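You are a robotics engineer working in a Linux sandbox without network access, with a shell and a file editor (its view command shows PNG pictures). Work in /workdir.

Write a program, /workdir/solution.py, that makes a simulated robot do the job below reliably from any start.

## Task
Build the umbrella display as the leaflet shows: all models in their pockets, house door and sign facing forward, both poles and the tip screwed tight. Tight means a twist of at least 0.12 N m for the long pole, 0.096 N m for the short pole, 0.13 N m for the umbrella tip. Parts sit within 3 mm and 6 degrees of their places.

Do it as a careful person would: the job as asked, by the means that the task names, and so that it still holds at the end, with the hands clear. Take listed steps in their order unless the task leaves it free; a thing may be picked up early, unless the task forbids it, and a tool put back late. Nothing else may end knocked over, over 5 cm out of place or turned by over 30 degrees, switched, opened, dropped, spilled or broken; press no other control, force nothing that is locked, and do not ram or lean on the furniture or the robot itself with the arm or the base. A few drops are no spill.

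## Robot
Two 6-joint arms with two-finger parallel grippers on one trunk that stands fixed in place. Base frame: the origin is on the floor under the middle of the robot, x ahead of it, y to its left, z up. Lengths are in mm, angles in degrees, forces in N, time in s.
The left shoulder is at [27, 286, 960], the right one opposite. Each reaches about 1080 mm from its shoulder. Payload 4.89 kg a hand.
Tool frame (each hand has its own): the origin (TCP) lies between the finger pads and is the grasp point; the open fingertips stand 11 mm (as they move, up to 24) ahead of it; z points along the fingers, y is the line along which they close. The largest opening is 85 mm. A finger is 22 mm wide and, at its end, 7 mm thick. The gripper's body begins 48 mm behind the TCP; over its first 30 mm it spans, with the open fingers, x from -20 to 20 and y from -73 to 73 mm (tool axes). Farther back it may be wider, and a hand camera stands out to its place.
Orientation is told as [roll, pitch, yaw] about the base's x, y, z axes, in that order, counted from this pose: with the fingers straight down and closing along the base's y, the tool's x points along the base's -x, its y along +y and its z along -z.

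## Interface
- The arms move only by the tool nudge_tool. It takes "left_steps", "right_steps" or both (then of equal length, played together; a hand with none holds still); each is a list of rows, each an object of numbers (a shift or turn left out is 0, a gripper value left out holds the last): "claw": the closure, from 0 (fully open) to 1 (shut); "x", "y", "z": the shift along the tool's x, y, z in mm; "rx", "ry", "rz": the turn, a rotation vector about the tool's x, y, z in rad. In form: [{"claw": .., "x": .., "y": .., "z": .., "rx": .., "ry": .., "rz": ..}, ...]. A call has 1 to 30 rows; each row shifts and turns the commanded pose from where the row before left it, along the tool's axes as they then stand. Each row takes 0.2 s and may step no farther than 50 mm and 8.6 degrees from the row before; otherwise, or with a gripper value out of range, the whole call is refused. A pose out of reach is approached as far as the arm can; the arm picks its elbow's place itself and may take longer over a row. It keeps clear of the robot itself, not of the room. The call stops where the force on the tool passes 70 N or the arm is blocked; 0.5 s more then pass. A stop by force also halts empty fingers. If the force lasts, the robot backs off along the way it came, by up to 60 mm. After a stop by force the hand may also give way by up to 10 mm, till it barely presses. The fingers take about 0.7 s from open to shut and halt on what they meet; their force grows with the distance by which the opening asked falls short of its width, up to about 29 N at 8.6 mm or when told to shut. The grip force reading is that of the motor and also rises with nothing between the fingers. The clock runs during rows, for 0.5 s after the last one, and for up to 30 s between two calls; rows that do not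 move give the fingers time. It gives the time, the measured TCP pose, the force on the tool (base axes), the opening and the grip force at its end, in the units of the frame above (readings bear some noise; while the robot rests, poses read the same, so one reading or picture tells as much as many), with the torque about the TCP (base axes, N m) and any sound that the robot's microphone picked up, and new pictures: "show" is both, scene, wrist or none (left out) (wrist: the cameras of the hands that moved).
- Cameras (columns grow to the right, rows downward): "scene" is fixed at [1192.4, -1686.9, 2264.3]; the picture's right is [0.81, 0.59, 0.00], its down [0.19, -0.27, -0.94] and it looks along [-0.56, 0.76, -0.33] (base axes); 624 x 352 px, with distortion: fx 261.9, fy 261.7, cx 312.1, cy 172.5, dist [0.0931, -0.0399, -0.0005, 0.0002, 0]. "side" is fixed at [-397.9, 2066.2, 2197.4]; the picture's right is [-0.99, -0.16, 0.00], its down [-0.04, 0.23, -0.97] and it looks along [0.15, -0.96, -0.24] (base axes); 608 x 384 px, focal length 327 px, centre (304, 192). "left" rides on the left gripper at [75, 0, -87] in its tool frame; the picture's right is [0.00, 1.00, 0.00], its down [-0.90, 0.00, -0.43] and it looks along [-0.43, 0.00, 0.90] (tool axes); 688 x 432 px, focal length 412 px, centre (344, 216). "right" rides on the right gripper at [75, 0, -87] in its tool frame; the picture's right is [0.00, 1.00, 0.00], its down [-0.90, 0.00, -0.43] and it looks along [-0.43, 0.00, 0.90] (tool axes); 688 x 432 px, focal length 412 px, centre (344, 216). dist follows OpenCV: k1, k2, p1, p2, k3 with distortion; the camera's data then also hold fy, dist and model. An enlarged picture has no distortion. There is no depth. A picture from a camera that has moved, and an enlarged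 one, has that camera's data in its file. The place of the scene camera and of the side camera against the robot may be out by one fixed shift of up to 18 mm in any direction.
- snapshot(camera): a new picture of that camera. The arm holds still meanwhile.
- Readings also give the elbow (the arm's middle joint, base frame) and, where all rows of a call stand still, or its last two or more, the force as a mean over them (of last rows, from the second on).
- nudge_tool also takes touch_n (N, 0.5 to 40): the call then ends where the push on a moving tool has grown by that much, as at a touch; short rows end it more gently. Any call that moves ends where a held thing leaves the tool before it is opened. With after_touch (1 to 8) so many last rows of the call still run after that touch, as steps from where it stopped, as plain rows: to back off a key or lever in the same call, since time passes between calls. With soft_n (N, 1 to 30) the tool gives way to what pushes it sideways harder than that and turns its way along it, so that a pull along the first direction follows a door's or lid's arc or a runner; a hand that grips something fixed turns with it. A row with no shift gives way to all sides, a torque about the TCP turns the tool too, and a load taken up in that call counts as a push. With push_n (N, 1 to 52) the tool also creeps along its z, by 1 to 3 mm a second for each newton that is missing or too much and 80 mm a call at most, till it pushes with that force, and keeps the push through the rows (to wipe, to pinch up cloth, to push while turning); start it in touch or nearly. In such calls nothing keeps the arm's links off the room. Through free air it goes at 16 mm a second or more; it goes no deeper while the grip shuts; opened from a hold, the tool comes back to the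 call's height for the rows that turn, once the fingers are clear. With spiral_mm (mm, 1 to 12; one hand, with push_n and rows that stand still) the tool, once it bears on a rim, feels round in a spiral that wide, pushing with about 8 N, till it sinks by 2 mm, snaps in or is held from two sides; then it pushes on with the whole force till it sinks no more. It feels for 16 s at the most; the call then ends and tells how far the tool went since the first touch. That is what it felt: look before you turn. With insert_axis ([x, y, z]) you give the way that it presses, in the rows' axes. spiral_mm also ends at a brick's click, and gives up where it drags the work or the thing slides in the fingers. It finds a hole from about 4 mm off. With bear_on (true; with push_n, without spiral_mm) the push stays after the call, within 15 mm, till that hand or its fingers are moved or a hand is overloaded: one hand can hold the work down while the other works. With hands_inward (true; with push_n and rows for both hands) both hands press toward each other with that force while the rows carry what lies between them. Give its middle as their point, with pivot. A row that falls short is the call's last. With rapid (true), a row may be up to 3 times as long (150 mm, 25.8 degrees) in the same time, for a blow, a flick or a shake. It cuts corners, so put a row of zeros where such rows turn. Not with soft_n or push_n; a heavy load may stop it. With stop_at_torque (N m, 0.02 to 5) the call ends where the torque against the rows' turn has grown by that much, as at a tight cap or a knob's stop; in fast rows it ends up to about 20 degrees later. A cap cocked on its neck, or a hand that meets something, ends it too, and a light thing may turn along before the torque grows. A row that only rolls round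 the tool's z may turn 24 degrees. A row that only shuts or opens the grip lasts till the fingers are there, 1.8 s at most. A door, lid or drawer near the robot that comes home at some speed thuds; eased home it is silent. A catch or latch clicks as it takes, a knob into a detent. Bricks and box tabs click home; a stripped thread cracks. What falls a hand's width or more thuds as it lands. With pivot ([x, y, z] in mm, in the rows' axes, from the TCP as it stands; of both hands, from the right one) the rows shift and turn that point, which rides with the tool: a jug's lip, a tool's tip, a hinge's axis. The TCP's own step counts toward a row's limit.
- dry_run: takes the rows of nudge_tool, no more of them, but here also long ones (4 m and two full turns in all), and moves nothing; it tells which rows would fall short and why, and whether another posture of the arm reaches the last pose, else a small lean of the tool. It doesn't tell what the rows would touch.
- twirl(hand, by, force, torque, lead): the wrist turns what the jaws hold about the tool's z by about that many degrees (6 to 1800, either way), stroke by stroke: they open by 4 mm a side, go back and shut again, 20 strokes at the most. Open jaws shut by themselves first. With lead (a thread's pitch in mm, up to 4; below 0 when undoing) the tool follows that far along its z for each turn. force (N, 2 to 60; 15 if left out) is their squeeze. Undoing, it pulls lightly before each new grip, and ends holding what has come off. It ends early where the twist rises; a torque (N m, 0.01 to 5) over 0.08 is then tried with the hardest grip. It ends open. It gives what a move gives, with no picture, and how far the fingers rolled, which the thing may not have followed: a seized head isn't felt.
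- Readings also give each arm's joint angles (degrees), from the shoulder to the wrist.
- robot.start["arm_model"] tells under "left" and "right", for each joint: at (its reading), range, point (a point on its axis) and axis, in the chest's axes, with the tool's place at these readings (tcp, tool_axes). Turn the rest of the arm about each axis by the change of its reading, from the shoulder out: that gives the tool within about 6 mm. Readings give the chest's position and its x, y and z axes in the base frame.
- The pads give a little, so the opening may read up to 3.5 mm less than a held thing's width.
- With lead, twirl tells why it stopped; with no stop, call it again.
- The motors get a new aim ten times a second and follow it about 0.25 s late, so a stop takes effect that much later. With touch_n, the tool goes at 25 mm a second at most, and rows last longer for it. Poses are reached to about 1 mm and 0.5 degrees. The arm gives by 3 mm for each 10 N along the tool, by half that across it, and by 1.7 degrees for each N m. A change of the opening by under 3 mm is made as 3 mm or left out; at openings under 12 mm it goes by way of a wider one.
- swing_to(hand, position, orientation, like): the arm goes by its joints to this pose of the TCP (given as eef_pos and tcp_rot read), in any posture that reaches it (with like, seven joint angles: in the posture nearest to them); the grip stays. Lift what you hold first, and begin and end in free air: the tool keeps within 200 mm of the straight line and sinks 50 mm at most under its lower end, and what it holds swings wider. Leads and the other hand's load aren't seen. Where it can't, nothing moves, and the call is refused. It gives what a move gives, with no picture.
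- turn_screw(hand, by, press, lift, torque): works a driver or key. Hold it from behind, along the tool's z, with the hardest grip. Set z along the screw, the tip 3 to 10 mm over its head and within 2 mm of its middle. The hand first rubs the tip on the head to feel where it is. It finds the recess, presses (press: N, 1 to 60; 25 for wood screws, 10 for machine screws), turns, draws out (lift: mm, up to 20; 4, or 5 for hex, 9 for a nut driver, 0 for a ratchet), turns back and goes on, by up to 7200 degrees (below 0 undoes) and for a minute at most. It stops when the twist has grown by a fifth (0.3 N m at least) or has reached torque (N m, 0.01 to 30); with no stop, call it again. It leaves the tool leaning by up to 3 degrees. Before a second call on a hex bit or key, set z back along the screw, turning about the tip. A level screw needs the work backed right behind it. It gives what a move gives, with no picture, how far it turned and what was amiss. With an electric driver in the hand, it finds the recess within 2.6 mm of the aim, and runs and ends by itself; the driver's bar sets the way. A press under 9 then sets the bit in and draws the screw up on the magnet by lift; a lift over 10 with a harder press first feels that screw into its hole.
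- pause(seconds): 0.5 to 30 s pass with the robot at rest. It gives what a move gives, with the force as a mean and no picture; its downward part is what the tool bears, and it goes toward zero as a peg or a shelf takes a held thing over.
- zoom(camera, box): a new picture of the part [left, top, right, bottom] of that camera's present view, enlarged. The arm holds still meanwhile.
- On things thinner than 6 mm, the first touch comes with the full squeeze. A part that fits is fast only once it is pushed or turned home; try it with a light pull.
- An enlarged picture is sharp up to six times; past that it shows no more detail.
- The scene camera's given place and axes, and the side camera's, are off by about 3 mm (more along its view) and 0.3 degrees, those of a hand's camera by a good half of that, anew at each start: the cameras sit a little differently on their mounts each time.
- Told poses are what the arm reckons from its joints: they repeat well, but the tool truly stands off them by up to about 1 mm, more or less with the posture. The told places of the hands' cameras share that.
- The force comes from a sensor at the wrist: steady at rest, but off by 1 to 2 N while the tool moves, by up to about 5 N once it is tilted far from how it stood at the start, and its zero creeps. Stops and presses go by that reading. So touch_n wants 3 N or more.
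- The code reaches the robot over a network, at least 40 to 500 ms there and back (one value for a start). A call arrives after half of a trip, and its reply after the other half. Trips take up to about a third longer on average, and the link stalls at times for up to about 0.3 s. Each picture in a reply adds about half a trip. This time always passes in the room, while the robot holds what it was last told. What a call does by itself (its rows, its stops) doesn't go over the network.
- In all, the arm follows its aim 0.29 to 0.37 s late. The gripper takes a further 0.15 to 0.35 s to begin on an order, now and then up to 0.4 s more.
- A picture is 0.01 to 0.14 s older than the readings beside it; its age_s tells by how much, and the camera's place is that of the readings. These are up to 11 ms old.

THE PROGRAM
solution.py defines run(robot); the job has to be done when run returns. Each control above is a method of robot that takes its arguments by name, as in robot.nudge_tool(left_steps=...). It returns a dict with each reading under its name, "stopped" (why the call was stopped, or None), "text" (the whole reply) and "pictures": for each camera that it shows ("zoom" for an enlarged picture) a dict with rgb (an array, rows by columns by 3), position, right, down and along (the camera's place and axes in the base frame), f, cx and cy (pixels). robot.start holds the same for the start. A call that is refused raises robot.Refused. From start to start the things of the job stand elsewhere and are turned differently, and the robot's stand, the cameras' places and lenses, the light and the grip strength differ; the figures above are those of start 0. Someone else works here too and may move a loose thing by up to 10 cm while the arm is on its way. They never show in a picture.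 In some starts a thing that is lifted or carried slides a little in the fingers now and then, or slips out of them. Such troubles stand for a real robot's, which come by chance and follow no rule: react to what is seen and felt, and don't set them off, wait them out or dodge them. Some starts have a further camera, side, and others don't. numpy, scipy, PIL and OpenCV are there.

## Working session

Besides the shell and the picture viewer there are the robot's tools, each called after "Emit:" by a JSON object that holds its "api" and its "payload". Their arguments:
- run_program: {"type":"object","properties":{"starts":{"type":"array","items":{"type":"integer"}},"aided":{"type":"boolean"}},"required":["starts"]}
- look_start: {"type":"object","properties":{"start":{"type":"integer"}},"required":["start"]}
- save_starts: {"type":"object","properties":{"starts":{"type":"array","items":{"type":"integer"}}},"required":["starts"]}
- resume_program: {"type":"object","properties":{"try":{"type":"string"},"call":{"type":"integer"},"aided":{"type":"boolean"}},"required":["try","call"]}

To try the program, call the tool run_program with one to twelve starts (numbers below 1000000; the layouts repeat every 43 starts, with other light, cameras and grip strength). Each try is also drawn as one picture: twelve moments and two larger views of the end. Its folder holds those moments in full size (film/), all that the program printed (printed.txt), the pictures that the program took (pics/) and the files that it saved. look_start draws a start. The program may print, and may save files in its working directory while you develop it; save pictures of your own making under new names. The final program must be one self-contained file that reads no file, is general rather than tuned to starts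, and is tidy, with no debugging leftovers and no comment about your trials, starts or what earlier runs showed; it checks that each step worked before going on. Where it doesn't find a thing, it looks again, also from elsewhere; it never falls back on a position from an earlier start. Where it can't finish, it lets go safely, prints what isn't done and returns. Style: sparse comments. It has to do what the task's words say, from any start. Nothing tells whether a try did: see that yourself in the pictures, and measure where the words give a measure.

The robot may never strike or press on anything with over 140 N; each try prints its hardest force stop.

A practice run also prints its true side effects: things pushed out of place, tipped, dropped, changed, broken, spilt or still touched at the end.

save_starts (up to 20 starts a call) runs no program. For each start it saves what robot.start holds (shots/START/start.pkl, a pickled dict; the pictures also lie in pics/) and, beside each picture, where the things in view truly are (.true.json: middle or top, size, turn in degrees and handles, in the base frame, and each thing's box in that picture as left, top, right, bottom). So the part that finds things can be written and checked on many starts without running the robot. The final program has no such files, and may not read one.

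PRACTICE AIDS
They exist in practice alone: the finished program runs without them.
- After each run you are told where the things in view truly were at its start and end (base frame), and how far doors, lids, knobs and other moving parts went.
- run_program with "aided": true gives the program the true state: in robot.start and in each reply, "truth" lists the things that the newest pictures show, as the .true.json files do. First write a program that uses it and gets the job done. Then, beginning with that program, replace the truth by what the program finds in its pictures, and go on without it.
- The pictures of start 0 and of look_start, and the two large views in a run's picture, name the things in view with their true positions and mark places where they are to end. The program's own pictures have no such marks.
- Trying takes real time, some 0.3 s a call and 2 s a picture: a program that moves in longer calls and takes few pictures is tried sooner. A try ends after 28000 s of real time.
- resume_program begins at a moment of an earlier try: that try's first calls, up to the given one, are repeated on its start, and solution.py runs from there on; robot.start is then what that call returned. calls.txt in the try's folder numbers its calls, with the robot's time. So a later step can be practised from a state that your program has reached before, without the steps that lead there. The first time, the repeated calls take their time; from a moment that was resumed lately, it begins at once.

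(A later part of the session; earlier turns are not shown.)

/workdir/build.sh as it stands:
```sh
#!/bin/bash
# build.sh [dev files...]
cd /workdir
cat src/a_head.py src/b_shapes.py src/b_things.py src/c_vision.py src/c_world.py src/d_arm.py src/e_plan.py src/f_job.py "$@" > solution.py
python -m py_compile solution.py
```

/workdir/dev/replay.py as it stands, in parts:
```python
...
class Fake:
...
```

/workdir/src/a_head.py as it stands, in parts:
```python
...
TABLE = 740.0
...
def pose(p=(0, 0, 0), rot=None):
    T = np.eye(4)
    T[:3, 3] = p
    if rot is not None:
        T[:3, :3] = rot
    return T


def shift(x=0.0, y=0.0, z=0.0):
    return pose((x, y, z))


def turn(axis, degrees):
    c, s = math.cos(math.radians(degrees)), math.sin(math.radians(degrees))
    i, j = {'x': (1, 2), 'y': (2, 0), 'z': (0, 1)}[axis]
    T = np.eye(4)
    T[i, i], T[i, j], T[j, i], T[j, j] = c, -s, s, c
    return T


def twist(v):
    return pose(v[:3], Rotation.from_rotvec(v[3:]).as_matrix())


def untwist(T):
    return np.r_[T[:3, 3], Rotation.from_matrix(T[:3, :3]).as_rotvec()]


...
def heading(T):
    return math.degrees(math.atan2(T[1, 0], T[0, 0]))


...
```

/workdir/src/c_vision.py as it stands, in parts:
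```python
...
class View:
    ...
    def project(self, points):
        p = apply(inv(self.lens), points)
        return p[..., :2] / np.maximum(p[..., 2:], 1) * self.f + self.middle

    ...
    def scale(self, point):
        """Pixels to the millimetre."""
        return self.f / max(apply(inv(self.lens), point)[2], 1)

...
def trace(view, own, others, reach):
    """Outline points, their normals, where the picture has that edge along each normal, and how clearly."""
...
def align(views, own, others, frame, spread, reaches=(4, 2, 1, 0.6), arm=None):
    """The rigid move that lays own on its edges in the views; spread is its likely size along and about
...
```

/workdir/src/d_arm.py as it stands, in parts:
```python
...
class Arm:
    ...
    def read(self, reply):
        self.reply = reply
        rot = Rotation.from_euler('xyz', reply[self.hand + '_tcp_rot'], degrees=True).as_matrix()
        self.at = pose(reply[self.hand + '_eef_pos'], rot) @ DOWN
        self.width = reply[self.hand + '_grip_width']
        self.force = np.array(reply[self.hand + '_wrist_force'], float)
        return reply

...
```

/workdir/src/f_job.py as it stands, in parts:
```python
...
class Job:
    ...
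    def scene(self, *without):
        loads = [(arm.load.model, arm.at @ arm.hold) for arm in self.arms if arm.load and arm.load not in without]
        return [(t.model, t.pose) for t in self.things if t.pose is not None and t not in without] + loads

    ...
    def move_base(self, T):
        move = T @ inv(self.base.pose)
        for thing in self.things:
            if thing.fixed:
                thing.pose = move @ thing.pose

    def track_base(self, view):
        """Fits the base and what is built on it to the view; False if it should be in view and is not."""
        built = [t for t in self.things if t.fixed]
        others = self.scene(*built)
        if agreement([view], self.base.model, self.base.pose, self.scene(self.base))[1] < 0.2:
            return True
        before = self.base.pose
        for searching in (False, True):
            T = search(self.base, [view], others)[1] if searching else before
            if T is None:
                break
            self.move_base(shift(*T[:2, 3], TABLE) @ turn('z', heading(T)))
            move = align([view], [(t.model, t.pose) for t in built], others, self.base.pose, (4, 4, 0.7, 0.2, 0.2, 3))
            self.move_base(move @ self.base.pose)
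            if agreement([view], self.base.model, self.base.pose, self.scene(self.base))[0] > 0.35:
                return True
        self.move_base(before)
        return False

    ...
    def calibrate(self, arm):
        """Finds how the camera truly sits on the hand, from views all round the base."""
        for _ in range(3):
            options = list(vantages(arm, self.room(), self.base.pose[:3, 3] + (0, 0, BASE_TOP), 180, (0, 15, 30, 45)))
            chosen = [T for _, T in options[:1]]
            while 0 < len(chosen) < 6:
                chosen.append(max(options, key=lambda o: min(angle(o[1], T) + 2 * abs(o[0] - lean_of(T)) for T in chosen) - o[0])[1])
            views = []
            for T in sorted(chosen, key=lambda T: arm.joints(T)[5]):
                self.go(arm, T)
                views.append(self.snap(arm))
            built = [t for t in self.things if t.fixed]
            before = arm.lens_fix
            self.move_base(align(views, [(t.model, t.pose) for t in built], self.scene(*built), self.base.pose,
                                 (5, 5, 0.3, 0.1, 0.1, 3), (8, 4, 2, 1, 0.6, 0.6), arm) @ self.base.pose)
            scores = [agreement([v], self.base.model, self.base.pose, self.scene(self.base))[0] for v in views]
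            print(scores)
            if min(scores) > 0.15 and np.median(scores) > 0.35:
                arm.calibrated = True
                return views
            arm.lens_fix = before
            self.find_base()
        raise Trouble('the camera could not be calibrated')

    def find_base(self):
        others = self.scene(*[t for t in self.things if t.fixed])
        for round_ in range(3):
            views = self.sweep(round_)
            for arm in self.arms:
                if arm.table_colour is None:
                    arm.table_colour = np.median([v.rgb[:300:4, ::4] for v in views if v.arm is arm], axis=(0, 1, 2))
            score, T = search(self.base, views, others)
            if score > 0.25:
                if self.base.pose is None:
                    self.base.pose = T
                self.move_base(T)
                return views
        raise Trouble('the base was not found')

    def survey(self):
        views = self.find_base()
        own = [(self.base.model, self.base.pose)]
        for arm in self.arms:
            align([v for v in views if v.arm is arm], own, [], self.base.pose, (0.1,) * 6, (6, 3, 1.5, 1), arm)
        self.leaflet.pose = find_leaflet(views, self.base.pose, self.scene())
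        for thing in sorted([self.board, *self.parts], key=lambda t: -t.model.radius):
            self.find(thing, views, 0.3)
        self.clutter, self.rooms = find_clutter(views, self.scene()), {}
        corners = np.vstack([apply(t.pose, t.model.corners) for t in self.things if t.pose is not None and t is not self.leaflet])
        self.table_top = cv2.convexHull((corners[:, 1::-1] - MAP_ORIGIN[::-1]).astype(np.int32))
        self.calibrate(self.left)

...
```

```bash
cd /workdir && cut -c1-260 runs/018_start0/printed.txt | head -70
```

```text
[np.float64(0.898410040516066), np.float64(0.28673478781229766), np.float64(0.7087871639649457), np.float64(0.731372318911006), np.float64(0.47876662704873374), np.float64(0.949784263633275)]
[ 29   66s] calibrated left [-1.36  1.98 -0.25 -0.02  0.36  0.12] [769.66 105.44 743.99  -0.73  -0.12 -90.04]
[ 29   66s] base [769.66 105.44 743.99  -0.73  -0.12 -90.04] true [770.0, 105.0, 759.0] yaw -90.0 tilt 0; est-true [-0.2  0.6  4.6]
[ 29   66s] leaflet [988.11  88.98 743.02  -0.82  -0.12 -82.86] true [1084.0, 103.0, 873.0] yaw -83.0 tilt 0; est-true [ 2.3 -0.4  4.2]
[ 29   66s] pole board [ 774.83 -103.71  746.     -0.53    0.17   74.51] true [777.0, -103.0, 753.0] yaw -106.0 tilt 0; est-true [-2.2 -0.6  2.5]
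[ 29   66s] house [886.96 -81.44 745.58   0.11   0.43 -31.51] true [889.0, -81.0, 763.0] yaw -31.0 tilt 0; est-true [-1.9 -0.5  6.6]
[ 29   66s] boat [ 611.56 -132.56  746.2    -0.68   -0.71 -130.24] true [614.0, -132.0, 755.0] yaw -130.0 tilt 0; est-true [-2.4 -0.4  6.7]
[ 29   66s] sign [ 586.36  315.64  740.9    -0.67   -0.34 -137.3 ] true [587.0, 315.0, 760.0] yaw -137.0 tilt 0; est-true [-0.5  0.8  1.5]
[ 29   66s] car [616.39 133.   743.04  -0.06  -0.31 159.4 ] true [618.0, 133.0, 755.0] yaw 160.0 tilt 0; est-true [-1.6 -0.1  4.1]
[ 29   66s] foot ring [636.91 -66.4  745.37  -0.07   0.18   0.  ] true [638.0, -65.0, 745.0] yaw -6.0 tilt 0; est-true [-1.1 -1.4  5.4]
[ 29   66s] long pole [ 761.14 -153.46  756.8    -0.54    0.05   74.51] true [763.0, -153.0, 789.0] yaw -106.0 tilt 0; est-true [-2.  -0.2  7.3]
[ 29   66s] short pole [ 775.39 -103.02  756.22   -0.09    0.     74.51] true [777.0, -103.0, 788.0] yaw -106.0 tilt 0; est-true [-1.6  0.   6.7]
[ 29   66s] canopy [797.25 381.82 740.91  -0.88   0.13  19.01] true [798.0, 382.0, 768.0] yaw -161.0 tilt 0; est-true [-0.8  0.3  1.9]
[ 29   66s] tip [ 785.11 -215.71  747.25   -1.04   -1.46   -0.01] true [787.0, -215.0, 755.0] yaw 27.0 tilt 0; est-true [-2.3 -0.4  7.2]
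[ 29   66s] == house
[ 31   69s]   find house 0.88 left [889.76 -79.63 741.25   0.54   0.46 149.21] off [254.8 -18.7   0.3 120.7] true [889.0, -81.0, 763.0] yaw -31.0 tilt 0; est-true [1.  1.5 2.3]
[ 33   76s]   find house 0.92 left [886.41 -81.05 741.82   0.36   0.07 -31.02] off [255.  -18.1   1.   59. ] true [889.0, -81.0, 763.0] yaw -31.0 tilt 0; est-true [-2.6 -0.2  2.9]
[ 33   76s]   plan house left cost 1.0 grip 1 34 open 49 lean 15/16 goal [801.71 159.55 758.26]
[ 45   94s]   took house width 34.1
[ 47   98s]   hold [-0.23 -1.35  0.06 -0.25  0.74  0.21] q 0.96 off [-1.08 -0.77 27.03] base [768.46 104.24 742.29 -90.01] F [-0.2 -0.6 -0.3]
[ 50  101s]   hold [-0.15 -0.47 -0.39  0.11  0.06 -0.07] q 0.94 off [ 0.91 -0.66  8.46] base [768.62 104.6  742.85 -89.98] F [-0.5  0.   0.1]
[ 55  108s]     stopped: stopped in row 9 (left hand): the force on the tool changed by as much as was asked; the commanded pose now lies on the row's line, as far along as th [802.1, 162.8, 804.9] [0.0, -0.1, 0.9]
[ 56  108s]   hold [ 0.24  0.1   0.51  0.14 -0.34 -0.01] q 0.92 off [-0.49 -0.11 -0.11] base [768.7  104.68 743.17 -89.97] F [ 0.  -0.1  0.9]
[ 61  117s]   find house 0.84 left [801.48 159.62 757.96   0.19  -0.11 -89.98] off [2.  1.8 0.3 0.3] true [802.0, 159.0, 777.0] yaw -90.0 tilt 0; est-true [-0.6  0.6  5. ]
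[ 61  117s]   plan house left cost 0.5 grip 1 34 open 49 lean 0/0 goal [800.11 158.1  756.13]
[ 73  134s]   took house width 34.3
[ 75  136s]   hold [-0.17 -0.29  0.64  0.04  0.72 -0.36] q 0.86 off [-0.08 -0.55 28.21] base [769.11 103.58 742.95 -89.93] F [-0.6  0.4 -0.5]
[ 78  139s]   hold [ 0.03 -0.41  0.09  0.01 -0.17 -0.18] q 0.88 off [ 0.01 -0.53  8.91] base [768.86 103.52 743.19 -89.9 ] F [-0.7  0.  -0.3]
[ 83  146s]     stopped: stopped in row 9 (left hand): the force on the tool changed by as much as was asked; the commanded pose now lies on the row's line, as far along as th [801.0, 157.4, 805.8] [-0.4, 0.0, 0.3]
[ 84  146s]   hold [-0.29 -0.25  0.13  0.04 -0.05  0.02] q 0.94 off [-0.06 -0.42  0.58] base [768.87 103.66 743.25 -89.91] F [-0.4  0.   0.3]
[ 89  154s]   find house 0.86 left [801.92 158.98 758.49   0.13  -0.1  -89.67] off [2.6 2.6 0.2 0. ] true [802.0, 159.0, 777.0] yaw -90.0 tilt 0; est-true [-0.1 -0.   5.5]
[ 89  154s]   plan house left cost 0.5 grip 1 34 open 49 lean 0/0 goal [799.69 157.65 755.93]
[101  172s]   took house width 34.1
[103  173s]   hold [-0.31 -0.68  0.49 -0.06  0.63 -0.36] q 0.87 off [-0.29 -1.25 29.36] base [767.75 102.96 741.   -89.93] F [ 0.2 -0.2 -0.3]
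house: the base is not where it was
[109  183s]   hold [ 0.19 -0.1  -0.05  0.16 -0.04 -0.22] q 0.93 off [  354.13 -8166.37    44.39] base [767.75 102.96 741.   -89.93] F [-0.4  0.5 -0.5]
[111  187s]     stopped: stopped in row 4 (left hand): the force on the tool changed by as much as was asked; the commanded pose now lies on the row's line, as far along as th [590.2, 30.5, 792.1] [-0.5, 0.5, 0.3]
[133  224s]   find house 0.88 left [591.93  29.89 740.88   0.44   0.56 121.17] off [1070000.4    5041.6       0.       91.5] true [590.0, 31.0, 763.0] yaw -59.0 tilt 0; est-true [ 2.2 -1.   1.9]
[133  224s]   plan house left cost 0.1 grip 1 34 open 49 lean 0/0 goal [590.  30. 740.]
[145  248s]   took house width 34.1
[147  253s]   hold [ 0.71  1.51  0.5   0.25 -0.45  0.54] q 0.95 off [    6181.36 -1070540.82     5101.91] base [770.32 105.43 743.45 -89.94] F [-0.8  0.  -0.3]
[149  256s]     stopped: stopped in row 3 (left hand): the force on the tool changed by as much as was asked; the commanded pose now lies on the row's line, as far along as th [590.2, 31.1, 789.8] [-0.5, 0.2, 0.6]
house: the base is not where it was
solution.py:174: RuntimeWarning: overflow encountered in square
  near = np.flatnonzero(v @ v - (d @ v) ** 2 < model.radius ** 2)
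solution.py:121: RuntimeWarning: overflow encountered in square
  near = np.flatnonzero(v @ v - (rays @ v) ** 2 < self.radius ** 2)
numpy/linalg/_linalg.py:2828: RuntimeWarning: overflow encountered in multiply
  s = (x.conj() * x).real
[174  309s]   find house 0.88 left [591.87  32.6  740.55   0.1    0.49 150.03] off [      inf 3.90e+188 0.00e+000 8.97e+001] true [590.0, 32.0, 763.0] yaw -30.0 tilt 0; est-true [1.9 0.7 1.6]
[176  322s]   find house 0.76 left [588.45  29.98 740.66   0.36  -0.31 -29.73] off [      inf 3.90e+188 0.00e+000 9.03e+001] true [590.0, 32.0, 763.0] yaw -30.0 tilt 0; est-true [-1.7 -2.1  1.7]
[176  322s]   plan house left cost 0.0 grip 1 34 open 49 lean 0/0 goal [590.  30. 740.]
[188  350s]   took house width 34.1
Traceback (most recent call last):
  File "solution.py", line 1520, in run
    _run(_Robot(robot))
    ~~~~^^^^^^^^^^^^^^^
  File "solution.py", line 1455, in run
    if not job.install(part) and part.seat[2, 3] >= BASE_TOP:
           ~~~~~~~~~~~^^^^^^
  File "solution.py", line 1497, in g
    r = f(self, *a, **k)
  File "solution.py", line 1438, in install
    self.transfer(part, views)
    ~~~~~~~~~~~~~^^^^^^^^^^^^^
  File "solution.py", line 1259, in transfer
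```

```bash
cd /workdir && cat > dev/t_cal.py <<'E'
exec(open('dev/replay.py').read())
run=sys.argv[1]
r=Fake(run); job=Job(r); V=[]
o=job.snap
def snap(arm):
    v=o(arm); V.append(v); return v
job.snap=snap
try: job.survey()
except Done: print('done early')
L=job.left; cal=V[8:14]; sur=[v for v in V[:8] if v.arm is L]
def tw(T): return np.r_[T[:3,3],np.degrees(untwist(T)[3:])].round(2)
print(tw(job.base.pose),tw(L.lens_fix))
def resid(vs,B):
    out=[]
    for v in vs:
        p,n,t,w,d=trace(v,[(job.base.model,B)],job.scene(job.base),1.5)
        e=(t-(v.project(p)*n).sum(1))/v.scale(B[:3,3]); out.append(np.sqrt((w*e*e).sum()/w.sum()))
    return np.array(out)
print(resid(cal,job.base.pose),resid(sur,job.base.pose))
B0=shift(*job.base.pose[:2,3],TABLE)@turn('z',heading(job.base.pose))
for sp in [(5,5,.01,.01,.01,3),(5,5,.3,.1,.1,3),(5,5,1,.3,.3,3),(5,5,10,3,3,3)]:
  for vs in (cal,cal+sur):
    L.lens_fix=np.eye(4)
    B=align(vs,[(job.base.model,B0)],job.scene(job.base),B0,sp,(8,4,2,1,.6,.6),L)@B0
    print(sp,len(vs),tw(B),tw(L.lens_fix),resid(cal,B),resid(sur,B))
E
python dev/t_cal.py runs/018_start0
```

```text
[np.float64(0.898410040516066), np.float64(0.28673478781229766), np.float64(0.7087871639649457), np.float64(0.731372318911006), np.float64(0.47876662704873374), np.float64(0.949784263633275)]
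[769.66 105.44 743.99  -0.73  -0.12 -90.04] [-1.36  1.98 -0.25 -0.02  0.36  0.12]
[0.45 0.92 0.63 0.7  0.88 0.34] [1.09 0.99 0.68 0.59]
(5, 5, 0.01, 0.01, 0.01, 3) 6 [770.2  104.98 740.     0.    -0.   -89.99] [-0.45 -0.12  2.87 -0.07  0.28  0.07] [0.37 0.41 0.36 0.37 0.63 0.32] [0.97 0.98 0.56 0.48]
(5, 5, 0.01, 0.01, 0.01, 3) 10 [770.17 104.99 740.     0.     0.   -90.02] [ 0.21  0.12  3.   -0.03  0.16  0.04] [0.39 0.42 0.37 0.36 0.67 0.3 ] [0.86 0.92 0.48 0.41]
(5, 5, 0.3, 0.1, 0.1, 3) 6 [770.15 105.01 740.49   0.03   0.02 -90.03] [-0.1  -0.7   2.44 -0.22  0.22  0.09] [0.37 0.41 0.38 0.37 0.47 0.32] [1.35 1.21 0.56 0.4 ]
(5, 5, 0.3, 0.1, 0.1, 3) 10 [770.09 105.01 740.53   0.04   0.14 -90.03] [ 0.29  0.2   2.65 -0.05  0.14  0.07] [0.4  0.42 0.41 0.33 0.48 0.33] [0.82 0.9  0.47 0.4 ]
(5, 5, 1, 0.3, 0.3, 3) 6 [770.11 105.01 740.76   0.06   0.06 -89.99] [-0.07 -0.54  2.23 -0.21  0.22  0.06] [0.37 0.44 0.39 0.35 0.43 0.33] [1.38 1.23 0.63 0.39]
(5, 5, 1, 0.3, 0.3, 3) 10 [770.01 105.01 740.84   0.04   0.28 -90.03] [ 0.31  0.28  2.48 -0.06  0.14  0.08] [0.43 0.44 0.43 0.33 0.43 0.35] [0.77 0.87 0.47 0.39]
(5, 5, 10, 3, 3, 3) 6 [770.11 105.01 740.79   0.08   0.07 -89.99] [-0.04 -0.49  2.21 -0.21  0.21  0.07] [0.37 0.44 0.39 0.35 0.43 0.33] [1.34 1.19 0.6  0.38]
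(5, 5, 10, 3, 3, 3) 10 [770.   105.   740.87   0.04   0.31 -90.02] [ 0.3   0.29  2.47 -0.06  0.14  0.08] [0.43 0.44 0.43 0.33 0.43 0.35] [0.74 0.86 0.47 0.39]
```

```bash
cd /workdir && python - <<'E'
s=open('src/f_job.py').read()
s=s.replace("""            print(scores)
""","")
s=s.replace("""                thing.pose = move @ thing.pose

""","""                thing.pose = twist(untwist(move @ thing.pose))

    def level_base(self, T):
        self.move_base(shift(*T[:2, 3], TABLE) @ turn('z', heading(T)))

""")
s=s.replace("""            self.move_base(shift(*T[:2, 3], TABLE) @ turn('z', heading(T)))
            move = align""","""            self.level_base(T)
            move = align""")
s=s.replace("""                    self.base.pose = T
                self.move_base(T)
""","""                    self.base.pose = T
                self.level_base(T)
""")
s=s.replace("""            before = arm.lens_fix
            self.move_base(align(""","""            before = arm.lens_fix
            self.level_base(self.base.pose)
            self.move_base(align(""")
s=s.replace("self.base.pose, (0.1,) * 6, (6, 3, 1.5, 1), arm)","self.base.pose, (1, 1, 0.1, 0.1, 0.1, 0.3), (8, 4, 2, 1), arm)")
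open('src/f_job.py','w').write(s)
E
./build.sh dev/debug.py
```

```text
(no output)
```

Emit:
{"api": "run_program", "payload": {"starts": [0], "aided": true}}

```text
start 0: the program ran to its end; ended at 1405 s after 651 calls; force stops 0; side effects: none; picture: runs/019_start0/film.png
truly, at the start (base frame, mm): display house middle [889.0, -81.0, 763.0], turned -31.0 degrees; display boat middle [614.0, -132.0, 755.0], turned -130.0 degrees; display car middle [618.0, 133.0, 755.0], turned 160.0 degrees; display sign middle [587.0, 315.0, 760.0], turned -137.0 degrees; foot ring middle [638.0, -65.0, 745.0], turned -6.0 degrees; umbrella canopy middle [798.0, 382.0, 768.0], turned -161.0 degrees; long pole middle [763.0, -153.0, 789.0], turned -106.0 degrees; short pole middle [777.0, -103.0, 788.0], turned -106.0 degrees; umbrella tip middle [787.0, -215.0, 755.0], turned 27.0 degrees; display base middle [770.0, 105.0, 759.0], turned -90.0 degrees; pole board middle [777.0, -103.0, 753.0], turned -106.0 degrees
truly, at the end (base frame, mm): display house middle [802.0, 158.0, 777.0], turned -91.0 degrees; display boat middle [803.0, 53.0, 769.0], turned -91.0 degrees; display car middle [743.0, 105.0, 769.0], turned -91.0 degrees; display sign middle [700.0, 98.0, 777.0], turned -91.0 degrees; umbrella canopy middle [789.0, 105.0, 879.0], turned 89.0 degrees; umbrella tip middle [789.0, 105.0, 923.0], turned 74.0 degrees; driving monitor middle [695.0, 580.0, 768.0], turned -90.0 degrees
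on the tool changed by as much as was asked; the commanded pose now lies on the row's line, as far along as t [789.8, 104.9, 939.2] [-0.4, -0.3, 0.9]
[596 1213s]   hold [ 0.09 -0.17  0.05  0.03 -0.03  0.05] q 0.96 off [-0.17 -0.06 18.55] base [769.4  105.29 740.13 -90.69] F [-0.4 -0.3  0.9]
[597 1220s]     nudge_tool {'push_n': 8, 'spiral_mm': 2} clock: 1219.9 | [('the left tool went since the first touch', [-1.3, -0.5, -18.0])] [788.3, 104.5, 921.2]
[598 1220s]   hold [ 0.1   0.22  0.17  0.06 -0.03  0.  ] q 0.94 off [ 0.44 -1.02  0.72] base [769.4  105.29 740.13 -90.69] F [-0.1 -0.1  0.6]
[603 1227s]   find canopy 0.94 left [788.36 104.43 851.36  -0.28  -0.12 -88.32] off [1.1 0.4 0.3 2.1] true [788.0, 105.0, 880.0] yaw 92.0 tilt 0; est-true [ 0.4 -0.4  0.4]
[603 1227s] INSTALLED canopy cpu 137
[603 1227s] == tip
[605 1231s]   find tip 0.87 left [ 787.18 -215.69  739.58    0.02   -0.13   -0.  ] off [ 320.6 -168.1    0.2    0. ] true [787.0, -215.0, 755.0] yaw 27.0 tilt 0; est-true [ 0.1 -0.7 -0.4]
[605 1231s]   plan tip left cost 1.8 grip None 17.6 open 32.6 lean 15/15 goal [789.41 104.84 912.72]
[617 1247s]   took tip width 17.6
[619 1251s]   hold [-0.54 -0.27 -0.32  0.04  0.33 -0.  ] q 0.56 off [-0.43 -0.25 29.92] base [769.29 105.03 739.73 -90.46] F [-0.2 -0.3 -0.6]
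[622 1255s]   hold [ 0.28 -0.22  0.08  0.19 -2.51  0.02] q 0.54 off [ 0.27  0.19 13.24] base [769.29 105.03 739.73 -90.46] F [-0.4  0.5 -0.7]
[627 1263s]     stopped: stopped in row 9 (left hand): the force on the tool changed by as much as was asked; the commanded pose now lies on the row's line, as far along as th [785.8, 105.8, 941.8] [-1.3, -1.2, 0.9]
[628 1263s]   hold [-1.15  0.16  1.05 -0.19 -2.96  0.04] q 0.60 off [ 0.5  -0.62  5.75] base [769.29 105.03 739.73 -90.46] F [-1.3 -1.2  0.9]
[633 1271s]   find tip 0.66 left [788.67 104.65 913.44  -0.08  -0.17 -20.05] off [1.7 5.5 0.3 0. ] true [789.0, 105.0, 928.0] yaw 89.0 tilt 0; est-true [-0.4 -0.3  0.4]
[644 1348s]     twirl {'hand': 'left', 'by': 1020, 'force': 15, 'torque': 0.2, 'lead': 1.25} clock: 1347.9 | [('fingers rolled', 1020.0)] [789.3, 104.1, 937.2]
[645 1393s]     twirl {'hand': 'left', 'by': 1020, 'force': 15, 'torque': 0.2, 'lead': 1.25} clock: 1393.3 | [('fingers rolled', 452.0)] [789.6, 104.3, 935.3]
[650 1399s]   find tip 0.70 left [789.3  104.51 907.81   0.31   0.17 -90.35] off [ 0.4 -0.1  0.4  0. ] true [789.0, 105.0, 923.0] yaw 74.0 tilt 0; est-true [ 0.3 -0.6 -0.2]
[650 1399s] INSTALLED tip cpu 146
Not done: sign
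```

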